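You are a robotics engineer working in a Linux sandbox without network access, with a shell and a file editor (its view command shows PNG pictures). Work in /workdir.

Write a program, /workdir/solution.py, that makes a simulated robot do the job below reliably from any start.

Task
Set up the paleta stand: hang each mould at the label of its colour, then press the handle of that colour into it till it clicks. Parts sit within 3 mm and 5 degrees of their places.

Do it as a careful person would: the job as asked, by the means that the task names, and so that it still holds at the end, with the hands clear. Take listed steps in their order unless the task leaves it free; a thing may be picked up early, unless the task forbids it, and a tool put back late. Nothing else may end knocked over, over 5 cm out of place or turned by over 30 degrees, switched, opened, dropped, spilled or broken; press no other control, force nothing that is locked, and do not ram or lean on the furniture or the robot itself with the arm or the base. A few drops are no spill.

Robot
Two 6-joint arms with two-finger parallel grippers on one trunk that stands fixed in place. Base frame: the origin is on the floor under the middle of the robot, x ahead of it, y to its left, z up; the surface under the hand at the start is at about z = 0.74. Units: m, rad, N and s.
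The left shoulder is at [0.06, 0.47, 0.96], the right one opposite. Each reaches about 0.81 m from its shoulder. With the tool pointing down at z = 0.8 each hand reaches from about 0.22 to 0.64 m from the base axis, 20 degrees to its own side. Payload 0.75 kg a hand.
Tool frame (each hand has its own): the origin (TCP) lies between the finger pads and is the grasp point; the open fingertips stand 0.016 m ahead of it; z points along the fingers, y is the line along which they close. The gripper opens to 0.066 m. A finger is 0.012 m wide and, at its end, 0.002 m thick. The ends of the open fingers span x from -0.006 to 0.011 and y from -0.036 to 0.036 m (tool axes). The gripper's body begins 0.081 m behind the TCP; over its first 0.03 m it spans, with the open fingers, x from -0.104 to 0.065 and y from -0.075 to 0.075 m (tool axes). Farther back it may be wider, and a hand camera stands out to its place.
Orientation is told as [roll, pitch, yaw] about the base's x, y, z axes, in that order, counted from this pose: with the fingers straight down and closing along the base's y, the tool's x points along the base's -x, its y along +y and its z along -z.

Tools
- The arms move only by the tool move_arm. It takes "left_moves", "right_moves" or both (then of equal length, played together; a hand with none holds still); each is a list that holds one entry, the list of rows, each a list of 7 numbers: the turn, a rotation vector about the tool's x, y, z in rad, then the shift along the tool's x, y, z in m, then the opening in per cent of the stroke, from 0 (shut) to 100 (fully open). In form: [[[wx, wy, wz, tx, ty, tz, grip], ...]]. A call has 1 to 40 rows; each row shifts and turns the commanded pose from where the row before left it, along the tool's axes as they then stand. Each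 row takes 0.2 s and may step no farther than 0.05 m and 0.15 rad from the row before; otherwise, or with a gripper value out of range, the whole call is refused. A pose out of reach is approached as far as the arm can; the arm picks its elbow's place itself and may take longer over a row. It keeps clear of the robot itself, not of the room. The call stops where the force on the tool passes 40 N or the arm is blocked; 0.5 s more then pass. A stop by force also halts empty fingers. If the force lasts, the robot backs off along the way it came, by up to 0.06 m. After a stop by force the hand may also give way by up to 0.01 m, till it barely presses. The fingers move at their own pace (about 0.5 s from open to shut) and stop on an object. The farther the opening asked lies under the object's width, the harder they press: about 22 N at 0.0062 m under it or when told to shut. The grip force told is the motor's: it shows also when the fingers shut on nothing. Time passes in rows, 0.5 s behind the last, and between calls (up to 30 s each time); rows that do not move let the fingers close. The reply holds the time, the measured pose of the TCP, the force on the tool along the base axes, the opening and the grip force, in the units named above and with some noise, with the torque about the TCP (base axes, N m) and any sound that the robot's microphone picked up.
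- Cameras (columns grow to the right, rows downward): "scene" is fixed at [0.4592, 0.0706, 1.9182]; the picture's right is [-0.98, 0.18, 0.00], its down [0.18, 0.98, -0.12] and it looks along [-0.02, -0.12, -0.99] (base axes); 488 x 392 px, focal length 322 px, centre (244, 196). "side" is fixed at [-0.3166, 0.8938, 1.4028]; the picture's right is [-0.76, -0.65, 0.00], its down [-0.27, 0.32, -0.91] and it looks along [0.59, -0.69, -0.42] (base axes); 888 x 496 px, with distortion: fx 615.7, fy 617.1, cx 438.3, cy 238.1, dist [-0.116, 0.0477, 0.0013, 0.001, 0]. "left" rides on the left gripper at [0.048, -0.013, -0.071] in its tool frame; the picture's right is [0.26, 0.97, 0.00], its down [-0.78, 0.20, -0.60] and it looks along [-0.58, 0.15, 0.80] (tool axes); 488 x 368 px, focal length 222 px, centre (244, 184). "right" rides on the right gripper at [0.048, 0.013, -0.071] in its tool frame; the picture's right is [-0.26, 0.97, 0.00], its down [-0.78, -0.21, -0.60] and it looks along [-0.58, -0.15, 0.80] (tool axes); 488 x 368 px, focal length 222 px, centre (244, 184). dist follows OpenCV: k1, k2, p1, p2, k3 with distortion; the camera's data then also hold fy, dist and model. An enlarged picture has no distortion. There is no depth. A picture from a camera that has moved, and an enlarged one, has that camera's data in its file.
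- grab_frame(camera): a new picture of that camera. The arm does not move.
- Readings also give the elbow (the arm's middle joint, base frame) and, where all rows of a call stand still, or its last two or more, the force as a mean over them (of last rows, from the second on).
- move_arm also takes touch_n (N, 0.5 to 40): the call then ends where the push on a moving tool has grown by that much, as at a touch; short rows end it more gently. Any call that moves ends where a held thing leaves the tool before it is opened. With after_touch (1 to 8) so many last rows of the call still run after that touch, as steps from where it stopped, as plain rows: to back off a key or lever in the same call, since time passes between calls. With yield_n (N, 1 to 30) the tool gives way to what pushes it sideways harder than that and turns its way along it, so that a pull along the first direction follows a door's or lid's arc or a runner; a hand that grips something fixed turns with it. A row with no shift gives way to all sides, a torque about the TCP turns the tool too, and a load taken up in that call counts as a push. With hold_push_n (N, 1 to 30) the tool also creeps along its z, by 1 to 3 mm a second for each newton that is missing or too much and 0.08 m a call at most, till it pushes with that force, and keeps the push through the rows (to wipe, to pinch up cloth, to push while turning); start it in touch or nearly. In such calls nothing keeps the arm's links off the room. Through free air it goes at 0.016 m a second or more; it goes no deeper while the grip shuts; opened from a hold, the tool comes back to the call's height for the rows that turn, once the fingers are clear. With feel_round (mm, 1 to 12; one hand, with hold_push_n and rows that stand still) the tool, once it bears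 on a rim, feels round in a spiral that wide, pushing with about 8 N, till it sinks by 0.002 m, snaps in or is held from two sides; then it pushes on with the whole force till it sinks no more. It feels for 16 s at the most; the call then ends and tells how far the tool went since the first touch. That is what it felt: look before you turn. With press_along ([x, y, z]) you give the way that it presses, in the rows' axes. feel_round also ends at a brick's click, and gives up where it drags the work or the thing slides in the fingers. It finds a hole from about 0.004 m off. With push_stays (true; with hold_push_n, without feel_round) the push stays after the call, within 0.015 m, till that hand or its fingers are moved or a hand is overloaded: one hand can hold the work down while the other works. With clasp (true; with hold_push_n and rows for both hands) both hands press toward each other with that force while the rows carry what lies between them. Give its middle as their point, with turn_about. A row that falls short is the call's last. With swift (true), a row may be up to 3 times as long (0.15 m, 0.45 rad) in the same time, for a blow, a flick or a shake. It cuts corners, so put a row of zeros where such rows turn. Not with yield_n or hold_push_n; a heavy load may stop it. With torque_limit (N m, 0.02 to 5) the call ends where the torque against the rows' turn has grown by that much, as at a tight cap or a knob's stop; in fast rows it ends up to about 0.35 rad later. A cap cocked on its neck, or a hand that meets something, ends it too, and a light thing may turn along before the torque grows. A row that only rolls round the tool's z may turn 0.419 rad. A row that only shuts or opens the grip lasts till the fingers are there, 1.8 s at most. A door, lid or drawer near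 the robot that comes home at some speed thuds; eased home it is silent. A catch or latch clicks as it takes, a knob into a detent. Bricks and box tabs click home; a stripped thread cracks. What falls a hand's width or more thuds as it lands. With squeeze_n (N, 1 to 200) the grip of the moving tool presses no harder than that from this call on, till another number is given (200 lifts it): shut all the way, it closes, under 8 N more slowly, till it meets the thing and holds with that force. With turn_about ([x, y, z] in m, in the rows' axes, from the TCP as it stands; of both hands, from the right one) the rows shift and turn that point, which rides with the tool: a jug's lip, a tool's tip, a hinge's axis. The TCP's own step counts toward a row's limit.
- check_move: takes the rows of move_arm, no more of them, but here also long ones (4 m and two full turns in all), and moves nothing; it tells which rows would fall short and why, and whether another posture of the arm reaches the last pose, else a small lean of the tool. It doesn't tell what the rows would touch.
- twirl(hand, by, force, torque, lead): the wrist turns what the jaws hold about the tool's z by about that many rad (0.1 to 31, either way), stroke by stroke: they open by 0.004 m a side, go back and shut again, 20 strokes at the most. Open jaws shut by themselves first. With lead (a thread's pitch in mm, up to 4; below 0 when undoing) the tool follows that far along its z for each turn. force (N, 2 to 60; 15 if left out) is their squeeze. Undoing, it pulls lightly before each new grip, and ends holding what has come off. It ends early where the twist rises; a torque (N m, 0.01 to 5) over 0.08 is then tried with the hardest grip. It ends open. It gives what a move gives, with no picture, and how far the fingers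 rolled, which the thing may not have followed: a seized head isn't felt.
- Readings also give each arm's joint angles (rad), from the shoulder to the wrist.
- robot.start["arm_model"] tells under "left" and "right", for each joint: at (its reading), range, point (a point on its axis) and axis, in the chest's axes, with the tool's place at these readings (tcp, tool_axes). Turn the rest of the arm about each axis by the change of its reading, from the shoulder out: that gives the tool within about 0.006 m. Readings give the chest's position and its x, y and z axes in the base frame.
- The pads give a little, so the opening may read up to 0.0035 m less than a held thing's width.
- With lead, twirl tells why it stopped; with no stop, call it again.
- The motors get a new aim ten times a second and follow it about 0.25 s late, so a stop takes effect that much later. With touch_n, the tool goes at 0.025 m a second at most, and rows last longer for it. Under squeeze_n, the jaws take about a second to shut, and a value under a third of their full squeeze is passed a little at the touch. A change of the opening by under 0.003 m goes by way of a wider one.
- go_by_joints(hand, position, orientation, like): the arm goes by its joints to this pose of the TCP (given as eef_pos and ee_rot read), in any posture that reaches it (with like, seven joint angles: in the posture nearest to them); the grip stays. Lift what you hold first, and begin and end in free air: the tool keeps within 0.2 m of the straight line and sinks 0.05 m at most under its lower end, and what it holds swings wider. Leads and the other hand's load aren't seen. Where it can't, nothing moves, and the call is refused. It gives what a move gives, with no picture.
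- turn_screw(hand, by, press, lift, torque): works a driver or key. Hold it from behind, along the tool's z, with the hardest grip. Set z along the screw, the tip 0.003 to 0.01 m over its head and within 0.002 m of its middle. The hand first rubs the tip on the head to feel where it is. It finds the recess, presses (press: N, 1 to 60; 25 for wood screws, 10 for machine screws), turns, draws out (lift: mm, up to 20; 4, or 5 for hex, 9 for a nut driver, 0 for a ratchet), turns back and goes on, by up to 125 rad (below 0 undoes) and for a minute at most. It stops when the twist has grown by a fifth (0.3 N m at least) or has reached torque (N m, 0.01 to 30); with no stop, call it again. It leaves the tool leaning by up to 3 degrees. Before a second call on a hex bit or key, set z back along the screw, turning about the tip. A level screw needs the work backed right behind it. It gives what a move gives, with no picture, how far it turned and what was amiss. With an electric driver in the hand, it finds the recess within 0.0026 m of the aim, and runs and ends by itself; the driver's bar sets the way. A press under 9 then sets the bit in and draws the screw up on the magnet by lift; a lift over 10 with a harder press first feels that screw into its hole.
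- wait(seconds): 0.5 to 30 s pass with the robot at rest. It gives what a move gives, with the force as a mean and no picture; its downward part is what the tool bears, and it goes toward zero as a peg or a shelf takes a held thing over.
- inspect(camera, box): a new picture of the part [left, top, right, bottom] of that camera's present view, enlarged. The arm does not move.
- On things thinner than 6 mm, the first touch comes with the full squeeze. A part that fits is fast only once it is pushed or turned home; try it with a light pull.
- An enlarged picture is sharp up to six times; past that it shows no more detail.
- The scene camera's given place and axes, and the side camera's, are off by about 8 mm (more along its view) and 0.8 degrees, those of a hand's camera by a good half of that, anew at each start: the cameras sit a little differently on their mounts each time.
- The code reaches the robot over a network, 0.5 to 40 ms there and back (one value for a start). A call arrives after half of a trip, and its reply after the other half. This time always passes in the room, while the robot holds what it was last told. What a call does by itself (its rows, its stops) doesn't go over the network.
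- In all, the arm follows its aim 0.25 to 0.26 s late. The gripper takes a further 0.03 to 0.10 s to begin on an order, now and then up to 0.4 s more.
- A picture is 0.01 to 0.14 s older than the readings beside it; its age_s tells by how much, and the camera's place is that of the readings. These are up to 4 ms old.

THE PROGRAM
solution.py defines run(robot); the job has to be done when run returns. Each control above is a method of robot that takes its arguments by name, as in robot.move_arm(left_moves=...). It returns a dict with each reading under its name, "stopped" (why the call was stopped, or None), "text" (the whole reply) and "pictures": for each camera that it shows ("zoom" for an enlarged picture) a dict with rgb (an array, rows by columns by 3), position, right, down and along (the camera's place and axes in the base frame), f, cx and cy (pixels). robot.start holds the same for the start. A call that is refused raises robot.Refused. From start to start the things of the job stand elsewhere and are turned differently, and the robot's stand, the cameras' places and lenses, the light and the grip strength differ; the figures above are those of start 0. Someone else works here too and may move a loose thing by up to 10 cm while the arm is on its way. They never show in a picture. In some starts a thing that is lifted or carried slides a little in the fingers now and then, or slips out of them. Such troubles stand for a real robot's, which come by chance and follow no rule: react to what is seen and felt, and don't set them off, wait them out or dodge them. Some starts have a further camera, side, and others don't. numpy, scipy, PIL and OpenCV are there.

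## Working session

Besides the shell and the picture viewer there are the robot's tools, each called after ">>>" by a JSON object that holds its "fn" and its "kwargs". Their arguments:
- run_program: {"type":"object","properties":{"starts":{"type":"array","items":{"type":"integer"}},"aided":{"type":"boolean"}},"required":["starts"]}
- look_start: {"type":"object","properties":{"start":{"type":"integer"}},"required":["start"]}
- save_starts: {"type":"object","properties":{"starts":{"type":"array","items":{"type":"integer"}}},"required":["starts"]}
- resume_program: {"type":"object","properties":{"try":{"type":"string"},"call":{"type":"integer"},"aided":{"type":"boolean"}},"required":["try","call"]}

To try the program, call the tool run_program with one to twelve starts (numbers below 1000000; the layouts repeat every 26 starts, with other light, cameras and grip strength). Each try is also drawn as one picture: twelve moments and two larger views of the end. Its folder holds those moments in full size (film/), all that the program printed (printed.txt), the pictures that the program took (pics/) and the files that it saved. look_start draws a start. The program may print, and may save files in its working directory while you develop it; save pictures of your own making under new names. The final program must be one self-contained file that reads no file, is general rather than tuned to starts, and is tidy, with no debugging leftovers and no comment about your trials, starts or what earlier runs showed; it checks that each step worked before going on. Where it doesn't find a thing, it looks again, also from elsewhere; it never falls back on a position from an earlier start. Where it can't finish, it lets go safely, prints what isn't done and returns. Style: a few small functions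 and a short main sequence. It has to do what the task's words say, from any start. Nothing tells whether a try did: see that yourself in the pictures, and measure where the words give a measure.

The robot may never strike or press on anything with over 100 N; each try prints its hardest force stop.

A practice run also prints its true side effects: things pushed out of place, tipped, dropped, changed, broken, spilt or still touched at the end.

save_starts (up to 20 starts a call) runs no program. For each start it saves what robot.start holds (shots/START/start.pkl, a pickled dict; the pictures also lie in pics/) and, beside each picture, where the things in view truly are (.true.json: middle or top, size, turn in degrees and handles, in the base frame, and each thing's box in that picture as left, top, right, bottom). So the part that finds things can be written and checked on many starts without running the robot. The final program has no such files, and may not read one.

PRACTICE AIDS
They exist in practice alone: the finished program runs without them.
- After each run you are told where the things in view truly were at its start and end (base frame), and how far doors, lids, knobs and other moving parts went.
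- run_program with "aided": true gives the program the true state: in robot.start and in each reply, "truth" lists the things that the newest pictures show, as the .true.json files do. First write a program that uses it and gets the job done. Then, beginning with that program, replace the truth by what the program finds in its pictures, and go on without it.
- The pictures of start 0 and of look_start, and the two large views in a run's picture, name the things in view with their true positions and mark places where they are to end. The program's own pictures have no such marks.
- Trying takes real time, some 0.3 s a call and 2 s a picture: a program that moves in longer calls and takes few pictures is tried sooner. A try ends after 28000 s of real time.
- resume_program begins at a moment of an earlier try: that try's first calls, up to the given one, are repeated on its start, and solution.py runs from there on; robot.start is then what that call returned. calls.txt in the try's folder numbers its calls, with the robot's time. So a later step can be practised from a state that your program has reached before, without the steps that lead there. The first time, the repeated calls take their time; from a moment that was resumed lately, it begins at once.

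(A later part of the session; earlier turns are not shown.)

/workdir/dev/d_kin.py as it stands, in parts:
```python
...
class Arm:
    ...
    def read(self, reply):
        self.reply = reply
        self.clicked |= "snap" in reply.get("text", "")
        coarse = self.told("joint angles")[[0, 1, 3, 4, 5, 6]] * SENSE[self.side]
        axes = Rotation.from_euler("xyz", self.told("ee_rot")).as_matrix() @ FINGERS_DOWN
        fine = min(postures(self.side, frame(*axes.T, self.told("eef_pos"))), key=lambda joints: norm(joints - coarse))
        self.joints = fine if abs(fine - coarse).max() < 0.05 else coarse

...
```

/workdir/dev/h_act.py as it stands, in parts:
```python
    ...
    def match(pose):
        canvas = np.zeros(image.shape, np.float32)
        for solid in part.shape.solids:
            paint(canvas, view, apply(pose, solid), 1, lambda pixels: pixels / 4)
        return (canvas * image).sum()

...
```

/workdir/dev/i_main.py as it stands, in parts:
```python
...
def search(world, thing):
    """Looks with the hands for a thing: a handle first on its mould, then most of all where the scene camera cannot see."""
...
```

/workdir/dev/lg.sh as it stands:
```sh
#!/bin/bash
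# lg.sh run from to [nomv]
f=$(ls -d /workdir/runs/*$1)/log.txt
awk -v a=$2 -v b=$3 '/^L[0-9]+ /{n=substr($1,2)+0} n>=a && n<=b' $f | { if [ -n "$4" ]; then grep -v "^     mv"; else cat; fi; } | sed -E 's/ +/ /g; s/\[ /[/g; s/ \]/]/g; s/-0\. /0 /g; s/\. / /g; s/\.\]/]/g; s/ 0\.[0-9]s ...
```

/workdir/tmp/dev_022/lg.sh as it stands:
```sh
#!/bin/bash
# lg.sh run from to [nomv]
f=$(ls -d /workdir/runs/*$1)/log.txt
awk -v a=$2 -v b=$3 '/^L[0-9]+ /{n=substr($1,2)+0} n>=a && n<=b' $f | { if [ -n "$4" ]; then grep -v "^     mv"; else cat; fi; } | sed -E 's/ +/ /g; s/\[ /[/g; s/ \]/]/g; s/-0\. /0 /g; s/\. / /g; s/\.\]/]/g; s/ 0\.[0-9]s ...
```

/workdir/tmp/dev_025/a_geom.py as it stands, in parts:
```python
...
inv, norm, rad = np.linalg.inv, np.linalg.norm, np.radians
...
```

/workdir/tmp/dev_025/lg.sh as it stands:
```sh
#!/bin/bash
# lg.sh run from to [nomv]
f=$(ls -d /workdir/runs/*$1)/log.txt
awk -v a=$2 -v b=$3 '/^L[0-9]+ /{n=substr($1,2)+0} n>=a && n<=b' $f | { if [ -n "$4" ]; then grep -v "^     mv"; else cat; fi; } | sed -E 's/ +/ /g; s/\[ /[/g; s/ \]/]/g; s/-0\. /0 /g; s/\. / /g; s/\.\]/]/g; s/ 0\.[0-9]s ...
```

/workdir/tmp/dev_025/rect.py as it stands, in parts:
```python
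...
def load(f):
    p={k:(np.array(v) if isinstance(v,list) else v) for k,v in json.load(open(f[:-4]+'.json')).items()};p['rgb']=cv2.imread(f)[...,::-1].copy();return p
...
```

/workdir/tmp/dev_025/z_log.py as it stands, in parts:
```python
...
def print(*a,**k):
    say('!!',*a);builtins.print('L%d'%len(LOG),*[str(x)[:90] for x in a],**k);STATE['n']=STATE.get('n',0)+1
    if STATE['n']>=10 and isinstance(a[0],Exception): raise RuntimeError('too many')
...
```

View /workdir/tmp/a.png

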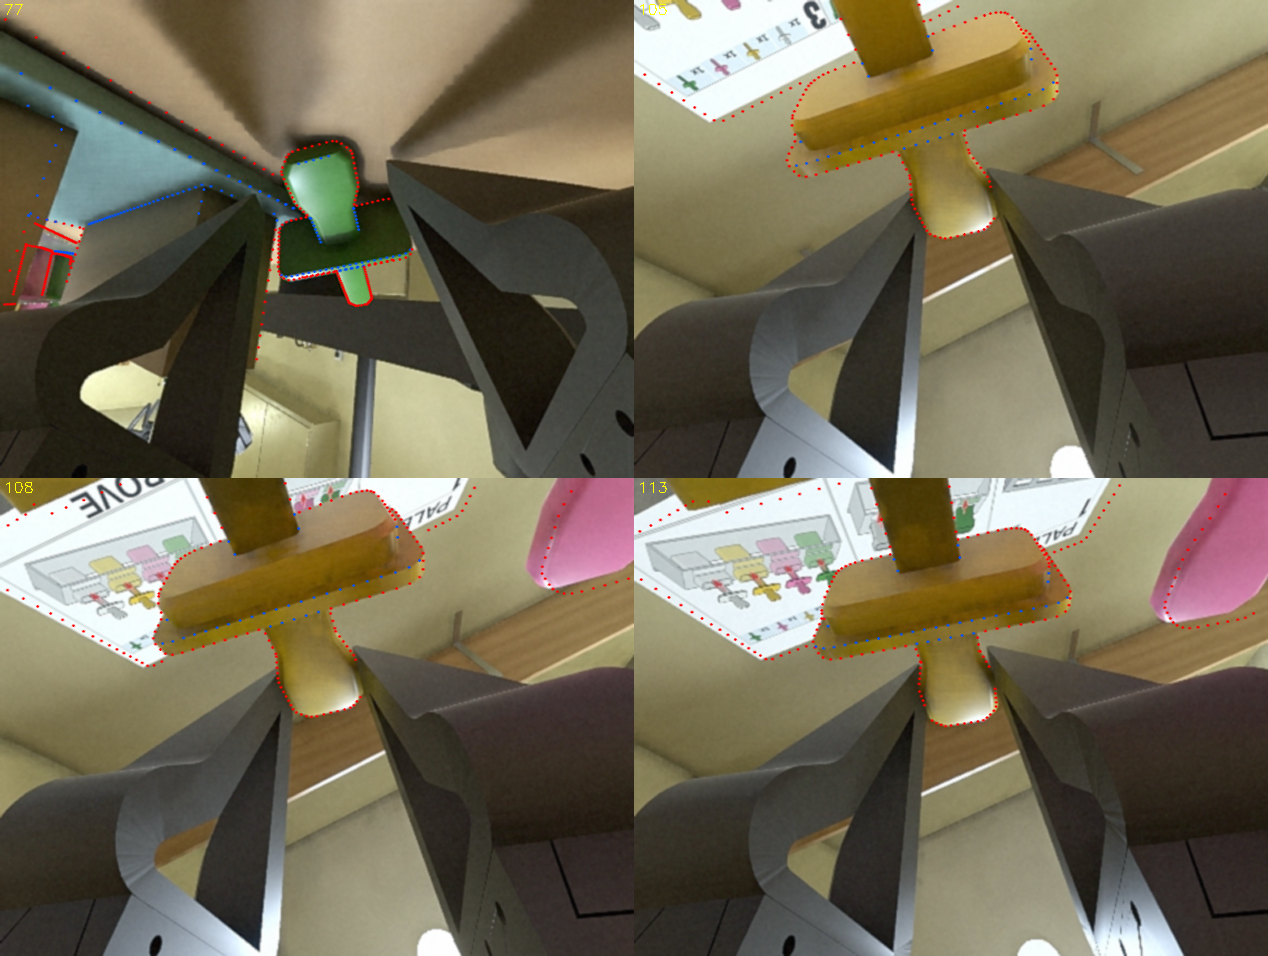

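```bash
cd /workdir/dev; python3 - <<'EOF'
exec(open('/workdir/dev/rw.py').read())
import re
A=[]
for run in sorted(glob.glob('/workdir/runs/02[567]*')+glob.glob('/workdir/runs/032*')):
    L=pickle.load(open(run+'/log.pkl','rb'));T=open(run+'/log.txt').read().split('\n');mode=None;last=None
    for l in T:
        if l.startswith('## '):
            if l[3:]=='let_go' and mode in('hang','press') and last: A.append((run[-10:],mode,*last))
            mode=l[3:];last=None
        m=re.match(r'L(\d+) [lr] ',l)
        if m:
            r=L[int(m[1])];due=sum(int(b) for a,b in re.findall(r'(?:st|\wm):(\d+)/(\d+)',l));e=re.search(r'rel\[([^\]]*)\]',l)
            last=(int(m[1]),np.arccos(-r['cam'][2,2]),due,e and norm(np.array(e[1].split(),float)[:2]))
for lo in np.arange(0,2.4,.3):
    S=[a for a in A if lo<=a[3]<lo+.3]
    if S: print('%.1f'%lo,len(S),'due',np.percentile([a[4] for a in S],[0,10,50]),'rel',np.percentile([a[5] for a in S if a[5] is not None],[50,90,100]).round(1))
print([(a[0],a[1],a[2],round(a[3],2),a[4]) for a in A if a[4]<50])
EOF
W=200 ./lg.sh 032_start66 94 96 | grep -v SURVEY | head -12;  W=200 ./lg.sh 032_start67 24 31 | grep -v SURVEY | head -30
```

```text
0.0 161 due [  0. 113. 184.] rel [1.  1.4 4.1]
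0.3 91 due [ 47.  87. 143.] rel [1.  2.  5.8]
0.6 75 due [43. 71. 81.] rel [1.  2.2 3.2]
0.9 6 due [28.  42.5 77. ] rel [1.2 2.2 3. ]
1.2 1 due [58. 58. 58.] rel [2.2 2.2 2.2]
1.5 10 due [28.  28.9 99. ] rel [1.4 3.  3.2]
1.8 10 due [ 0.  0. 28.] rel [1.2 2.5 4.5]
2.1 2 due [0. 0. 0.] rel [1.8 2.2 2.2]
[('25_start13', 'press', 75, np.float64(0.94), 28), ('25_start13', 'press', 93, np.float64(0.82), 47), ('25_start16', 'press', 87, np.float64(0.21), 0), ('25_start16', 'press', 126, np.float64(2.19), 0), ('25_start18', 'press', 93, np.float64(2.02), 28), ('25_start22', 'press', 97, np.float64(2.06), 25), ('25_start22', 'press', 107, np.float64(2.05), 30), ('25_start22', 'press', 135, np.float64(1.75), 29), ('026_start0', 'press', 77, np.float64(0.22), 0), ('6_start100', 'press', 109, np.float64(1.99), 34), ('6_start100', 'press', 137, np.float64(1.79), 28), ('6_start100', 'press', 146, np.float64(2.06), 0), ('6_start126', 'press', 109, np.float64(2.05), 36), ('6_start126', 'press', 142, np.float64(1.9), 28), ('6_start126', 'press', 151, np.float64(2.04), 0), ('26_start24', 'press', 58, np.float64(0.23), 22), ('26_start70', 'press', 86, np.float64(2.06), 0), ('026_start8', 'press', 148, np.float64(2.38), 0), ('27_start60', 'press', 111, np.float64(2.46), 0), ('27_start61', 'press', 121, np.float64(0.2), 25), ('32_start60', 'press', 113, np.float64(2.44), 0), ('32_start64', 'press', 125, np.float64(0.48), 47), ('32_start65', 'press', 73, np.float64(0.83), 47), ('32_start65', 'press', 92, np.float64(0.7), 43)]
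L94 r t379 d [0 0 0 0.2 0.4 0.1] ho:16/29 wh:45/47 ph:93/94 E[0 6 -0] tilt 78/78
 mv r 9 err [-0.2 -0.4 -0.2 0.2 -1.1 -0] q F [19 3.3 -4.4] o33.0
 mv r 11 err [0 0.2 -0.1 -1.3 -2.2 -2.1] q F [3.4 -0.1 1.9] o33.0
 mv r 5 err [-0.1 0.4 -0.2 -0.3 0.3 1.8] q F [-17 -2.6 2] o33.0
L95 r t382 d [0 0 0 -0.2 -0.3 -0.1] ho:13/22 wh:40/40 ph:77/86 E[0 6 -0] tilt 78/78
!! the fingers missed the pink handle
## recover
 mv r 40 err [0.2 -0.2 0 -0.8 0.5 0] q F [-16.6 -2.7 1.1] o30.9
 mv r 521 err [-0.3 -0.5 -0.1 -1.3 0.9 -0] q [-0.29, -0.63, 1.85, -0.0, 2.0, 0.01] F [4.6 0.5 4.4] o30.9
## pick yh r2 w9 p7^ [380.8 -414.8 814.3]
 mv r 248 err [-0.1 0 0 0.2 -1.5 -0.6] q [0.25, -0.13, 1.85, -0.05, 1.4, -1.85] F [-7.2 -2.5 -2.1] o34.8
L24 l t117 d [0.3 -0.2 -0.1 0.3 0.9 2.3] st:108/120 bo:136/142 gm:85/96 pm:34/35 wm:126/135 ym:101/106 E[-3 -1 1] tilt 90/90
 mv l 115 err [0 0.1 -0.1 0.7 -0.2 -0.4] q [-1.15, 0.51, 2.02, 1.28, 0.71, -2.33] F [0.1 -2.9 2.7] o65.9
L25 l t119 d [-0.1 0.1 0.1 -0.3 -2.6 0.3] st:26/31 bo:52/84 gm:28/29 wm:83/88 ym:52/120 ym:115/116 E[1 -12 1] tilt 89/90
 mv l 10 err [0 -0.1 -0.1 0.4 -0.2 -1.1] q F [0.7 -3.1 3.1] o65.9
 mv l 7 err [-0.1 -0.3 -0.6 0.9 -2.4 2.5] q F [-0.8 -2.2 7.3] o65.6
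 mv l 5 err [0.2 -0.8 -1.2 -0.2 -5.3 7.5] q F [-3.3 -3 14.3] o65.6
 mv l 2 err [0.4 0.2 -0.1 0.2 1.2 -0.4] q F [2.6 -6.7 -4.9] o65.9
!! something is in the left hand's way
## recover
 mv l 39 err [-0.2 0.1 0.2 1.2 0 0.4] q F [4.2 -6.9 -5.8] o65.9
 mv l 547 err [0.6 -0.2 0 -0.4 -1.2 -0.2] q [0.59, -0.63, 1.86, 0.01, 1.99, -0.01] F [0.8 -0.2 -5.8] o65.9
## peek
 mv l 522 err [0.2 0.1 -0.2 0.1 1 0.4] q [-0.63, 0.52, 1.48, -0.16, 1.23, -0.46] F [-8.5 5.7 0.9] o65.9
L27 l t135 d [0.3 -0.5 0 -0.1 4.4 -0.9] bo:241/241 ym:89/89 wm:74/74 E[-3 -1 -1] tilt 89/90
 examined ym ym:74/74
## pick wm l-4 w56 p82v> [416.7 267.1 766.3]
 mv l 119 err [-0.2 -0.3 0.3 1 -1.4 1.9] q [-0.61, 0.06, 1.95, 0.05, 1.03, 2.4] F [7.1 -6.8 -0.3] o65.9
L28 l t141 d [-0.2 0.3 0.2 -0.5 -1 -2] bo:219/219 ym:89/95 wm:70/70 E[-2 -1 1] tilt 90/90
 mv l 120 err [0.1 0.3 -0.2 0.6 -0.3 -0.6] q [-0.59, 0.31, 2.07, 0.08, 0.66, 2.38] F [3 -1.5 3.4] o65.9
L29 l t142 d [0 0.1 0.1 0.6 0.1 0.8] bo:91/91 ym:70/70 wm:64/64 E[-2 -1 1] tilt 90/90
 mv l 14 err [0.1 0.3 -0.2 -0.5 -0.2 -2.2] q F [0.2 -0.3 3.2] o65.9
 mv l 10 err [-0.1 -0.1 0 0.3 -0.4 0.3] q F [1.9 -0.8 3.4] o65.9
L30 l t144 d [0 0.1 0 -0.1 0.1 -0.4] bo:64/64 ym:45/48 wm:61/62 E[-3 -1 1] tilt 90/90
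 mv l 8 err [-0.1 -0.1 0 0.2 0 -0.2] q F [2 -1.8 4] o65.9
 mv l 8 err [0.2 -0.1 -0.1 0 0.5 0] q F [-5.7 3.3 3.7] o65.9
L31 l t145 d [0 0 0 -0.1 0 0] bo:36/36 ym:21/22 wm:59/62 E[-2 -1 1] tilt 90/90
 mv l 36 err [0 -0.2 0 1.4 -0.2 1.2] q F [-1.2 0.8 -7.2] o54.7
```

```bash
cd /workdir/dev; ls -la; wc -l *.py; cat mk.sh; cat ed.py
```

```text
total 372
drwxr-xr-x 2 agent agent  4096 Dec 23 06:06 .
drwxr-xr-x 8 agent agent  4096 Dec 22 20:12 ..
-rw-r--r-- 1 agent agent  6676 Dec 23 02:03 a_geom.py
-rw-r--r-- 1 agent agent  2527 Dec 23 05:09 b_shapes.py
-rw-r--r-- 1 agent agent  9794 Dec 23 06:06 c_fit.py
-rw-r--r-- 1 agent agent  1441 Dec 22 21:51 cal1.py
-rw-r--r-- 1 agent agent  3993 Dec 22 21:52 cal2.py
-rw-r--r-- 1 agent agent  1341 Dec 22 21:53 cal3.py
-rw-r--r-- 1 agent agent   411 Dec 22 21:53 cal4.py
-rw-r--r-- 1 agent agent  1530 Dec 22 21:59 cal5.py
-rw-r--r-- 1 agent agent  1503 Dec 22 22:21 cal6.py
-rw-r--r-- 1 agent agent  2669 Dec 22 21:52 calib.py
-rw-r--r-- 1 agent agent  1142 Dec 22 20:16 col.py
-rw-r--r-- 1 agent agent   869 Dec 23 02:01 crop.py
-rw-r--r-- 1 agent agent 11374 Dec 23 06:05 d_kin.py
-rw-r--r-- 1 agent agent   966 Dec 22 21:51 dbg.py
-rw-r--r-- 1 agent agent   773 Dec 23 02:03 ds.py
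-rw-r--r-- 1 agent agent  2658 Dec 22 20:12 e1.py
-rw-r--r-- 1 agent agent  1018 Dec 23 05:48 e10.py
-rw-r--r-- 1 agent agent  2985 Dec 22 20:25 e2.py
-rw-r--r-- 1 agent agent  2342 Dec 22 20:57 e3.py
-rw-r--r-- 1 agent agent  2001 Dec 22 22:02 e4.py
-rw-r--r-- 1 agent agent   469 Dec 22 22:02 e4b.py
-rw-r--r-- 1 agent agent  2367 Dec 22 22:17 e4c.py
-rw-r--r-- 1 agent agent   882 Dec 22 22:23 e4d.py
-rw-r--r-- 1 agent agent   917 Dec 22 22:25 e5.py
-rw-r--r-- 1 agent agent   606 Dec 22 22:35 e6.py
-rw-r--r-- 1 agent agent  2065 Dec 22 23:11 e7.py
-rw-r--r-- 1 agent agent  1041 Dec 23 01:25 e8.py
-rw-r--r-- 1 agent agent   849 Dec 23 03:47 e9.py
-rw-r--r-- 1 agent agent 13037 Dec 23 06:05 e_plan.py
-rw-r--r-- 1 agent agent   142 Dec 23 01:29 ed.py
-rw-r--r-- 1 agent agent  7240 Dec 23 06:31 f_world.py
-rw-r--r-- 1 agent agent 10277 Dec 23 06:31 g_find.py
-rw-r--r-- 1 agent agent  2154 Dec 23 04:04 g_survey.py
-rw-r--r-- 1 agent agent 17183 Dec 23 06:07 h_act.py
-rw-r--r-- 1 agent agent  7047 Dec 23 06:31 i_main.py
-rw-r--r-- 1 agent agent   897 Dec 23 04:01 jumps.py
-rw-r--r-- 1 agent agent  3526 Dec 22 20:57 k0.py
-rwxr-xr-x 1 agent agent   445 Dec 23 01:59 lg.sh
-rw-r--r-- 1 agent agent   151 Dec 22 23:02 lib.py
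-rwxr-xr-x 1 agent agent   329 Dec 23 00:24 mk.sh
-rw-r--r-- 1 agent agent   611 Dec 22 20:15 mont.py
-rwxr-xr-x 1 agent agent   305 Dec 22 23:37 par.sh
-rw-r--r-- 1 agent agent  1084 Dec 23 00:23 pl1.py
-rw-r--r-- 1 agent agent  1809 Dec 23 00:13 pl2.py
-rw-r--r-- 1 agent agent  2113 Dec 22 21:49 rect.py
-rw-r--r-- 1 agent agent  1177 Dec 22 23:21 replay.py
-rw-r--r-- 1 agent agent  1284 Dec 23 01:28 rw.py
-rw-r--r-- 1 agent agent  1562 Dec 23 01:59 show.py
-rw-r--r-- 1 agent agent  6078 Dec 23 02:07 t1.py
-rw-r--r-- 1 agent agent   973 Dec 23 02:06 t2.py
-rw-r--r-- 1 agent agent  1940 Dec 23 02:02 t3.py
-rw-r--r-- 1 agent agent  1644 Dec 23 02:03 t4.py
-rw-r--r-- 1 agent agent   937 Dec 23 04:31 t5.py
-rw-r--r-- 1 agent agent  1199 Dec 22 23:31 t_col.py
-rw-r--r-- 1 agent agent   906 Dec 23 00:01 t_d2.py
-rw-r--r-- 1 agent agent  1771 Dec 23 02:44 t_det.py
-rw-r--r-- 1 agent agent   811 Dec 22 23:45 t_ev.py
-rw-r--r-- 1 agent agent   970 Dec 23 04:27 t_load.py
-rw-r--r-- 1 agent agent   394 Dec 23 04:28 t_load2.py
-rw-r--r-- 1 agent agent  1427 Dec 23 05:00 t_load3.py
-rw-r--r-- 1 agent agent  1251 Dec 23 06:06 t_load4.py
-rw-r--r-- 1 agent agent   608 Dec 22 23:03 t_m2.py
-rw-r--r-- 1 agent agent  3039 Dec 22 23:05 t_m3.py
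-rw-r--r-- 1 agent agent   360 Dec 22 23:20 t_m4.py
-rw-r--r-- 1 agent agent   835 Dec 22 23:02 t_mount.py
-rw-r--r-- 1 agent agent   615 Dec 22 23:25 t_msk.py
-rw-r--r-- 1 agent agent   480 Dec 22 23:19 t_mv.py
-rw-r--r-- 1 agent agent   989 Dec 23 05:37 t_near.py
-rw-r--r-- 1 agent agent  1575 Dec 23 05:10 t_route.py
-rw-r--r-- 1 agent agent   987 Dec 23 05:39 t_route2.py
-rw-r--r-- 1 agent agent  1307 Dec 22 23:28 t_tab.py
-rw-r--r-- 1 agent agent   884 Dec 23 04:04 truth.py
-rw-r--r-- 1 agent agent  4887 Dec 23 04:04 z_log.py
   161 a_geom.py
    34 b_shapes.py
   178 c_fit.py
    25 cal1.py
    43 cal2.py
    21 cal3.py
    10 cal4.py
    26 cal5.py
    24 cal6.py
    46 calib.py
    23 col.py
    13 crop.py
   236 d_kin.py
    18 dbg.py
    15 ds.py
    26 e1.py
    18 e10.py
    50 e2.py
    38 e3.py
    35 e4.py
     7 e4b.py
    36 e4c.py
    20 e4d.py
    17 e5.py
    11 e6.py
    35 e7.py
    19 e8.py
    12 e9.py
   232 e_plan.py
     4 ed.py
   142 f_world.py
   184 g_find.py
    31 g_survey.py
   352 h_act.py
   169 i_main.py
    16 jumps.py
    70 k0.py
     4 lib.py
    10 mont.py
    24 pl1.py
    24 pl2.py
    32 rect.py
    20 replay.py
    20 rw.py
    22 show.py
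   101 t1.py
    14 t2.py
    35 t3.py
    24 t4.py
    13 t5.py
    16 t_col.py
    15 t_d2.py
    28 t_det.py
    12 t_ev.py
    18 t_load.py
     9 t_load2.py
    27 t_load3.py
    22 t_load4.py
    13 t_m2.py
    57 t_m3.py
     9 t_m4.py
    17 t_mount.py
    10 t_msk.py
     9 t_mv.py
    16 t_near.py
    33 t_route.py
    18 t_route2.py
    18 t_tab.py
    16 truth.py
    85 z_log.py
  3188 total
#!/bin/bash
# mk.sh [z_log]
cd /workdir/dev; for f in a_geom b_shapes c_fit d_kin e_plan f_world g_survey g_find h_act i_main "$@"; do cat $f.py; done > /workdir/solution.py
python3 -m pyflakes /workdir/solution.py 2>/dev/null | grep -v redefin; cd /workdir; python3 -c "import solution" && wc -l solution.py; rm -rf __pycache__
def sub(f,a,b):
    p=f'/workdir/dev/{f}.py';s=open(p).read()
    assert s.count(a)==1,(f,s.count(a),a)
    open(p,'w').write(s.replace(a,b))
```

```bash
cd /workdir/dev; cat e_plan.py
```

```text
# ---------------------------------------------------------------- planning

def hand_points():
    """Points on the shut gripper, the way each goes as it opens, and the room each needs."""
    finger = np.vstack([skin(FINGER[0], 7 * MM), skin(FINGER[1], 18 * MM)])
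    body = np.vstack([skin(solid, 32 * MM) for solid in GRIPPER_BODY])
    points = np.vstack([finger, finger * [1, -1, 1], body])
    opens = np.outer(np.repeat([0.5, -0.5, 0], [len(finger), len(finger), len(body)]), Y)
    return points, opens, 0.05 * norm(points - FINGERTIP, axis=1)


HAND_POINTS, HAND_OPENS, HAND_ROOM = hand_points()
PART_POINTS = {shape: np.vstack([skin(solid, 12 * MM) for solid in shape.solids]) for shape in (MOULD, HANDLE)}
WAYS_ROUND = (np.eye(4), turn(Z * np.pi))
BACK, OVER_SEAT, OVER_REST, ARM_RADIUS = 0.04, 0.08, 0.035, 0.047


def distance(points, obstacles, far=0.06):
    """Each point's distance from the nearest obstacle (shape, pose), up to far."""
    flat = points.reshape(-1, 3)
    least, (x, y, z) = np.full(len(flat), far), flat.T.copy()
    for shape, pose in obstacles:
        corners = apply(pose, shape.corners)
        low, high = corners.min(0) - far, corners.max(0) + far
        near = np.flatnonzero((z < high[2]) & (x > low[0]) & (x < high[0]) & (y > low[1]) & (y < high[1]))
        if len(near):
            least[near] = np.minimum(least[near], shape.distance(apply(inv(pose), flat[near])))
    return least.reshape(points.shape[:-1])


def room(arm, joints, opening, obstacles, far, load=np.zeros((0, 3))):
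    """How far the hand, the forearm and a load (points in the tool's frame) stay clear, for each row of joints."""
    frames = arm.frames(joints)
    elbow, wrist, tool = frames[2][:, None, :3, 3], frames[3][:, None, :3, 3], frames[-1]
    spine = np.concatenate([wrist + (elbow - wrist) * np.arange(0, 1, 0.12)[:, None],
                            wrist + tool[:, None, :3, 2] * [[0.03], [0.06]]], axis=1)
    hand = apply(tool, HAND_POINTS + HAND_OPENS * np.reshape(opening, (-1, 1, 1)))
    return np.min([(distance(points, obstacles, far + np.max(size)) - size).min(1, initial=far)
                   for points, size in ((hand, HAND_ROOM), (spine, ARM_RADIUS), (apply(tool, load), 0))], 0)


Grasps = collections.namedtuple("Grasps", "poses widths marks")


def grasps(shape, pinches):
    """Tool poses in a part's frame that pinch it, with the width between the fingers and a mark for each."""
    rows = []
    for point, across, width, mark, bites in pinches:
        ahead = Z if across is not Z else X
        for angle, flip, bite in itertools.product(rad(np.arange(-180, 180, 7.5)), (1, -1), bites):
            along = -ahead * np.cos(angle) + np.cross(across, ahead) * np.sin(angle)
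            pose = frame(np.cross(flip * across, along), flip * across, along, np.array(point) * MM)
            rows.append((pose @ shift(*(Z * bite * MM - FINGERTIP)), width * MM, mark + 0.25 * min(bite, 9)))
    poses, widths, marks = map(np.array, zip(*rows))
    hand = HAND_POINTS + HAND_OPENS * np.minimum(widths + 10 * MM, OPEN)[:, None, None]
    backed = np.array([apply(poses @ shift(0, 0, -back), hand) for back in (0, 0.012, 0.025)])
    free = (distance(backed, [(shape, np.eye(4))], 0.01) - HAND_ROOM / 2).min((0, 2)) > 1.5 * MM
    return Grasps(poses[free], widths[free], marks[free])


GRASPS = {
    MOULD: grasps(MOULD, [((0, 0, -11), X, 56, 0, (0, 3, 6, 9)), ((0, 0, -11), Y, 31, 0, (6,)),
                          ((15, 0, -11), Y, 31, 0, (6,)), ((-15, 0, -11), Y, 31, 0, (6,)),
                          ((0, 0, -50), X, 46, -1, (3,)), ((0, 0, -50), Y, 21, -1, (3,))]),
    HANDLE: grasps(HANDLE, [((0, 0, 36), X, 24, 0, (3, 5, 7, 10)), ((0, 0, 35), Y, 9.4, 0, (5, 10)),
                            ((0, 0, -26), X, 14, -1.5, (3, 6)), ((0, 0, -26), Y, 4.3, -2, (6,)),
                            ((0, 0, -48), X, 14, -3, (3,)), ((0, 0, -48), Y, 4.3, -3.5, (6,)),
                            ((0, 0, 0), X, 56, -2.5, (3,)), ((0, 0, 0), Y, 31, -3, (3,)),
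                            ((19, 0, -1.5), Z, 9, -3, (4,)), ((-19, 0, -1.5), Z, 9, -3, (4,)),
                            *(((0, 0, z), apply(turn(Z * rad(skew)), X), width, -5, (5,))
                              for z, width in ((36, 24), (-26, 14), (-44, 14)) for skew in (-22, 22))]),
}


def lying(shape, axis, degrees):
    """The shape's pose when it lies on the table under the origin, tipped about its x or y axis."""
    pose = turn(axis * rad(degrees))
    return shift(*-apply(pose, shape.centre)[:2], TABLE - apply(pose, shape.corners)[:, 2].min()) @ pose


RESTS = {MOULD: [lying(MOULD, X, 83.8), lying(MOULD, Y, 84)],
         HANDLE: [lying(HANDLE, X, 105), lying(HANDLE, Y, 111), lying(HANDLE, Y, 68)]}


def way_out(part, obstacles):
    """The shift, as steep as may be, that takes a part clear of all else without rubbing on it."""
    points = apply(part.pose, PART_POINTS[part.shape])
    best, lengths = (-np.inf, Z * 0.1), np.arange(0, 0.121, 0.005)
    in_a_hole = part.pose[2, 2] > 0.9 and distance(points, obstacles).min() < -7 * MM
    for rise, bearing in [(90, 0), *itertools.product(() if in_a_hole else (70, 45, 20), range(0, 360, 30))]:
        way = apply(turn(Z * rad(bearing)) @ turn(-Y * rad(rise)), X)
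        moved = points + way * lengths[:, None, None]
        clear = distance(moved, obstacles).min(1)
        free = distance(moved + Z * 0.06, obstacles).min(1) > 0.012
        for end in np.flatnonzero((clear > 0.012) & free & (lengths >= OVER_REST))[:1]:
            rubbing = np.minimum(clear[:end] - np.minimum(clear[0], 0) - 0.1 * lengths[:end], 0).min()
            best = max(best, (rubbing + rise * 0.07 * MM, way * lengths[end]), key=lambda item: item[0])
    return best[1]


def reach(arm, tools, lift):
    """A mark for how easily the arm comes along its fingers to each tool pose and shifts it by lift; and the joints."""
    joints = arm.solve(np.stack([tools @ shift(0, 0, -BACK), tools @ shift(0, 0, -BACK / 2), tools,
                                 shift(*lift / 2) @ tools, shift(*lift) @ tools], axis=1))
    with np.errstate(invalid="ignore"):
        wrist = abs(joints[..., 4]).min(2)
        spare = np.minimum(joints - LIMITS[0] - [0, 0, 0.2, 0, 0, 0], LIMITS[1] - joints).min((2, 3))
        marks = 8 * np.minimum(wrist - 0.5, 0) + 12 * np.minimum(spare - 0.25, 0) + 100 * np.minimum(spare - 0.045, 0)
        marks += 20 * np.minimum(outreach(joints).min(2) - 0.2, 0)
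        smooth = (wrist > 0.25) & (abs(np.diff(joints, axis=2)).max((2, 3)) < 0.7)
        marks[~(smooth & (spare > 0) & (outreach(joints).min(2) > LEAST_OUTREACH))] = -np.inf
    bend, each = marks.argmax(0), np.arange(len(tools))
    return marks[bend, each], joints[bend, each]


def rate(arm, tools, openings, lift, obstacles, marks=0):
    """Adds to the marks how safely the arm works at each of these tool poses (-inf: not at all)."""
    marks, clear = marks + np.zeros(len(tools)), np.full(len(tools), 5.0)
    able = np.flatnonzero(np.isfinite(marks))
    ease, joints = reach(arm, tools[able], lift)
    marks[able] += ease
    for stroke in (2, 0, 1, 3, 4):
        left = np.isfinite(ease) & (clear[able] > -1.5)
        if left.any():
            k = able[left]
            clear[k] = np.minimum(clear[k], room(arm, joints[left, stroke], openings[k].clip(0, OPEN), obstacles, 5 * MM) / MM)
    return np.where(clear > -1.5, marks + 0.7 * (clear - 5) + 4 * np.minimum(clear - 1.5, 0), -np.inf)


def sight_mark(arm, tools):
    """The camera sees best when it looks down."""
    return -3 * np.maximum(np.arccos(-(tools @ arm.mount)[:, 2, 2].clip(-1, 1)) - 0.9, 0)


def rate_pick(arm, part, held, obstacles):
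    tools = part.pose @ held.poses
    return rate(arm, tools, held.widths + 9 * MM, way_out(part, obstacles), obstacles, sight_mark(arm, tools) / 2)


def rate_seat(arm, world, part, held):
    """The marks of these grasps for putting the part on its seat, one way round and the other."""
    by_top = apply(held.poses, FINGERTIP)[:, 2] > (-0.025 if part.shape is MOULD else 0.015)
    marks = []
    for way in WAYS_ROUND:
        tools = world.seat(part) @ way @ held.poses
        own = np.where(by_top, held.marks - np.arccos(-tools[:, 2, 2].clip(-1, 1)) + sight_mark(arm, tools), -np.inf)
        marks.append(rate(arm, tools, held.widths + 6 * MM, Z * OVER_SEAT, world.obstacles(part), own))
    return np.array(marks)


def rest_places(world, part, stances, around, count=12000):
    """Free places to lay a part down, anywhere or near a given one, and the number of the stance in each."""
    spots = world.chance.uniform([world.front, -0.6, -np.pi], [0.7, 0.45, np.pi], (count, 3))
    if around is not None:
        spots[::3, :2] = world.chance.normal(around[:2, 3], 0.04, spots[::3, :2].shape)
    numbers = world.chance.integers(len(stances), size=count)
    places = spin(2, spots[:, 2]) @ stances[numbers]
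    places[:, :2, 3] += spots[:, :2]
    points = apply(places, PART_POINTS[part.shape][::4])
    points[..., 2] = TABLE + 0.015
    free = (distance(points, world.obstacles(part)[1:], 0.02).min(1) > 0.018) & world.on_table(points, 0.025).all(1)
    return places[free], numbers[free]


def off_table(held, stances):
    """For each stance and grasp, whether the hand stays off the table."""
    hands = apply(stances[:, None] @ held.poses, HAND_POINTS + HAND_OPENS * held.widths[:, None, None])
    return (hands[..., 2] - HAND_ROOM).min(2) > TABLE - 2 * MM


def both_ways(stances):
    return np.array([stance @ way for stance in stances for way in WAYS_ROUND])


def tilted_rests(shape, held):
    """The lowest stances in which a part in an awkward grasp can be put on the table, to tip over by itself."""
    stances = both_ways([lying(shape, axis, degrees) for axis in (X, Y) for degrees in range(0, 181, 10)])
    free = off_table(held, shift(0, 0, -4 * MM) @ stances)[:, 0]
    return stances[np.argsort(apply(stances, shape.centre)[:, 2] - free)[:3]]


def draw_grasps(world, held, marks, stances, numbers):
    """For each of these stances (by number) a grasp that keeps the hand off the table, drawn by its mark."""
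    odds = np.exp(marks / 3) * off_table(held, stances) + 1e-30
    drawn = np.zeros(len(numbers), int)
    for number, row in enumerate(odds):
        drawn[numbers == number] = world.chance.choice(len(row), (numbers == number).sum(), p=row / row.sum())
    return drawn, np.where(odds[numbers, drawn] > 2e-30, marks[drawn], -np.inf)


def best_rest(arm, world, part, held, marks, stances):
    """Where the arm best lays the part down, to be taken from there to its seat: mark, grasp's number, place."""
    usual, obstacles, best = GRASPS[part.shape], world.obstacles(part), (-np.inf, 0, None)
    onward = {other: rate_seat(other, world, part, usual).max(0) for other in world.arms}
    for effort in range(12):
        places, numbers = rest_places(world, part, stances, best[2] if best[0] > -30 else None)
        k, total = draw_grasps(world, held, marks, stances, numbers)
        total = rate(arm, places @ held.poses[k], held.widths[k] + 6 * MM, Z * OVER_REST, obstacles, total)
        after = -40 - 20 * norm(places[:, :2, 3] - [0.4, 0], axis=1)
        for other, _ in itertools.product(world.arms, range(2)):
            j, then = draw_grasps(world, usual, onward[other], stances, numbers)
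            then[total + then < best[0]] = -np.inf
            tools = places @ usual.poses[j]
            then = np.where(np.isfinite(total), then + sight_mark(other, tools) / 2, -np.inf)
            after = np.maximum(after, rate(other, tools, usual.widths[j] + 9 * MM, Z * OVER_REST, obstacles, then))
        n = (total + after).argmax()
        best = max(best, (total[n] + after[n], k[n], places[n]), key=lambda item: item[0])
        if best[0] > marks.max() - 2 * effort:
            break
    return best


Plan = collections.namedtuple("Plan", "mark arm grasp width rest pick_mark")


def plan(world, part, direct=True):
    """The best way to take the part toward its seat: straight there, or by a place where it is laid down."""
    usual, plans = GRASPS[part.shape], []
    tools = part.pose @ usual.poses
    tried = sum((tools[:, :3, 2] @ tool[:3, 2] > 0.96) & (norm((tools - tool)[:, :3, 3], axis=1) < 0.02) for tool in part.vain_grasps)
    picks = {arm: rate_pick(arm, part, usual, world.obstacles(part)) - 3 * tried for arm in world.arms}
    for arm, marks in picks.items():
        total = marks + rate_seat(arm, world, part, usual).max(0) - (0 if direct else np.inf)
        k = total.argmax()
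        plans.append(Plan(total[k], arm, usual.poses[k], usual.widths[k], None, marks[k]))
    for arm, marks in sorted(picks.items(), key=lambda item: -item[1].max()):
        if marks.max() - 5 > max(way.mark for way in plans):
            mark, k, rest = best_rest(arm, world, part, usual, marks + usual.marks, both_ways(RESTS[part.shape]))
            plans.append(Plan(mark - 6, arm, usual.poses[k], usual.widths[k], rest, marks[k]))
    return max(plans, key=lambda way: way.mark)
```

```bash
cd /workdir/dev; cat i_main.py
```

```text
# ---------------------------------------------------------------- the job

def loose(world):
    """The things, other than the leaflet, that are in no hand."""
    return [thing for thing in world.things[1:] if all(thing is not arm.load for arm in world.arms)]


def due_parts(world):
    """The parts whose turn it is: the moulds, and when these hang, their handles."""
    todo = [part for part in world.parts if not part.carrier and part.troubles + part.picks < 16]
    return [p for p in todo if p.shape is MOULD] or [p for p in todo if world.moulds[p.colour].carrier]


def survey(world):
    """Checks all things in a new overview, and looks for those that are missing."""
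    for arm in world.arms:
        if not arm.load:
            park(arm, world)
    picture = world.robot.grab_frame(camera="scene")["pictures"]["scene"]
    view = View(overview(world.robot, picture), world.eye.pose)
    if not any(arm.load for arm in world.arms):
        world.edges_seen.append(table_edges(view))
        world.set_table(*np.median(world.edges_seen, axis=0))
    locate(world, world.eye, View(picture), world.leaflet)
    for thing in loose(world):
        covered = thing.shape is MOULD and world.handles[thing.colour].carrier
        if not (covered or thing.carrier and thing.pose is None):
            locate(world, world.eye, view, thing)
    for thing in loose(world):
        if thing.pose is None and not thing.carrier:
            locate(world, world.eye, view, thing)
    world.overview = view


def search(world, thing):
    """Looks with the hands for a thing: a handle first on its mould, then most of all where the scene camera cannot see."""
    if thing.shape is HANDLE and world.moulds[thing.colour].carrier:
        if locate(world, *peek(world, world.seat(thing)[:3, 3]), thing):
            return
    spots = world.chance.uniform([world.front, -0.62, TABLE + 0.02], [0.7, 0.45, TABLE + 0.02], (400, 3))
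    world.aim_view(world.overview, world.eye)
    unseen = world.overview.hidden(spots) | ~world.overview.inside(world.overview.project(spots))
    odds = (unseen + 0.05) * (distance(spots, world.placed()) > 0.005) + 1e-6
    for _ in range(8):
        spot = spots[world.chance.choice(len(spots), p=odds / odds.sum())]
        arm, view = peek(world, spot)
        if locate(world, arm, view, thing):
            return
        odds[view.inside(view.project(spots), 40) & ~view.hidden(spots)] *= 0.02
    raise Trouble(f"the {thing.name} is not to be seen")


def examine(world, thing):
    """Makes sure of a thing's pose by a close look."""
    for _ in range(2):
        if thing.pose is not None and not thing.seen_close:
            thing.seen_close = locate(world, *peek(world, thing.middle()[:3, 3]), thing)
    if not thing.seen_close:
        world.forget(thing)
        search(world, thing)
        thing.seen_close = True


def get_ready(world):
    """Moves the arms out of the scene camera's way, finds the things, and sets the hands' cameras right."""
    for arm in world.arms:
        find_mount(arm, world.robot.start["pictures"][arm.side])
        with patiently(world):
            arm.sync(arm.joints + [0, -0.1, 0, 0, 0.1, 0])
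            arm.follow([PARKED[arm.side]])
    survey(world)
    for arm in world.arms:
        latest = arm.reply
        arm.read(world.robot.start)
        look(arm, world, picture=world.robot.start["pictures"][arm.side])
        arm.read(latest)


def boxed_in(world):
    """The handles that can be reached now but could hardly be once all moulds hang."""
    hung = [(MOULD, world.seat(mould)) for mould in world.moulds.values() if not mould.carrier]

    def ease(handle, more):
        return max(rate_pick(arm, handle, GRASPS[HANDLE], world.obstacles(handle) + more).max() for arm in world.arms)

    return [handle for handle in world.handles.values() if hung and handle.pose is not None and not handle.troubles + handle.picks
            and distance(handle.middle()[:3, 3], hung, 0.15) < 0.15 and ease(handle, hung) < min(-6, ease(handle, []) - 3)]


def next_step(world):
    """Takes one part one step nearer to its seat."""
    for arm in world.arms:
        if arm.load:
            world.task = arm.load
            with patiently(world):
                locate(world, arm, look(arm, world), world.stand)
            return deliver(arm, world)
    for world.task in (world.stand, *world.parts):
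        if not world.task.carrier and world.task.troubles < 2:
            examine(world, world.task)
    early, plans = boxed_in(world), []
    for world.task in early or sorted(due_parts(world), key=lambda part: part.troubles + (0, -1, 0, 2)[min(part.picks, 3)]):
        best = max((way.mark for way, _ in plans), default=-np.inf)
        if best < -9 and (world.task.seen_close or best < -20):
            examine(world, world.task)
            plans.append((plan(world, world.task, not early), world.task))
    way, world.task = max(plans, key=lambda item: item[0].mark - 5 * item[1].troubles)
    if not np.isfinite(way.mark):
        raise Trouble(f"the {world.task.name} cannot be grasped")
    pick(world, world.task, way)
    deliver(way.arm, world, way.rest)


def back_off(arm, world):
    """Takes a hand out from between the things, and notes whether it still holds its load."""
    if arm.told("opening") < MM:
        arm.load = None
    if arm.load:
        part, arm.width = arm.load, arm.told("opening") + MM
        part.pose = arm.tool() @ arm.grip
        over_seat = world.stand.pose is not None and norm((world.seat(part) - part.pose)[:2, 3]) < 0.03
        lift = Z * max(world.seat(part)[2, 3] + OVER_SEAT - part.pose[2, 3], 0.01) if over_seat else way_out(part, world.obstacles(part))
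        part.pose = None
    else:
        lift = -BACK * arm.tool()[:3, 2]
        if not arm.opening:
            arm.set_opening(max(arm.width, arm.told("opening")) + 7 * MM)
    if room(arm, arm.joints[None], arm.opening, world.obstacles(), CLEARANCE, load_points(arm))[0] < CLEARANCE:
        arm.shift_by(lift)


def recover(world):
    for arm in world.arms:
        with patiently(world):
            back_off(arm, world)
    with patiently(world):
        survey(world)


def finish(world):
    """Lays down what the hands still hold, takes them clear, and tells what is not done."""
    for arm in world.arms:
        with patiently(world):
            if arm.load:
                set_down(arm, world)
        with patiently(world):
            park(arm, world)
    for part in world.parts:
        if not part.carrier:
            print(f"not done: the {part.name} is not in its place")


def run(robot):
    world = World(robot)
    get_ready(world)
    for _ in range(60):
        try:
            if not due_parts(world):
                survey(world)
                if not due_parts(world):
                    break
            next_step(world)
        except (Trouble, robot.Refused, np.linalg.LinAlgError) as trouble:
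            print(trouble)
            world.task.troubles += 1
            recover(world)
    finish(world)
```

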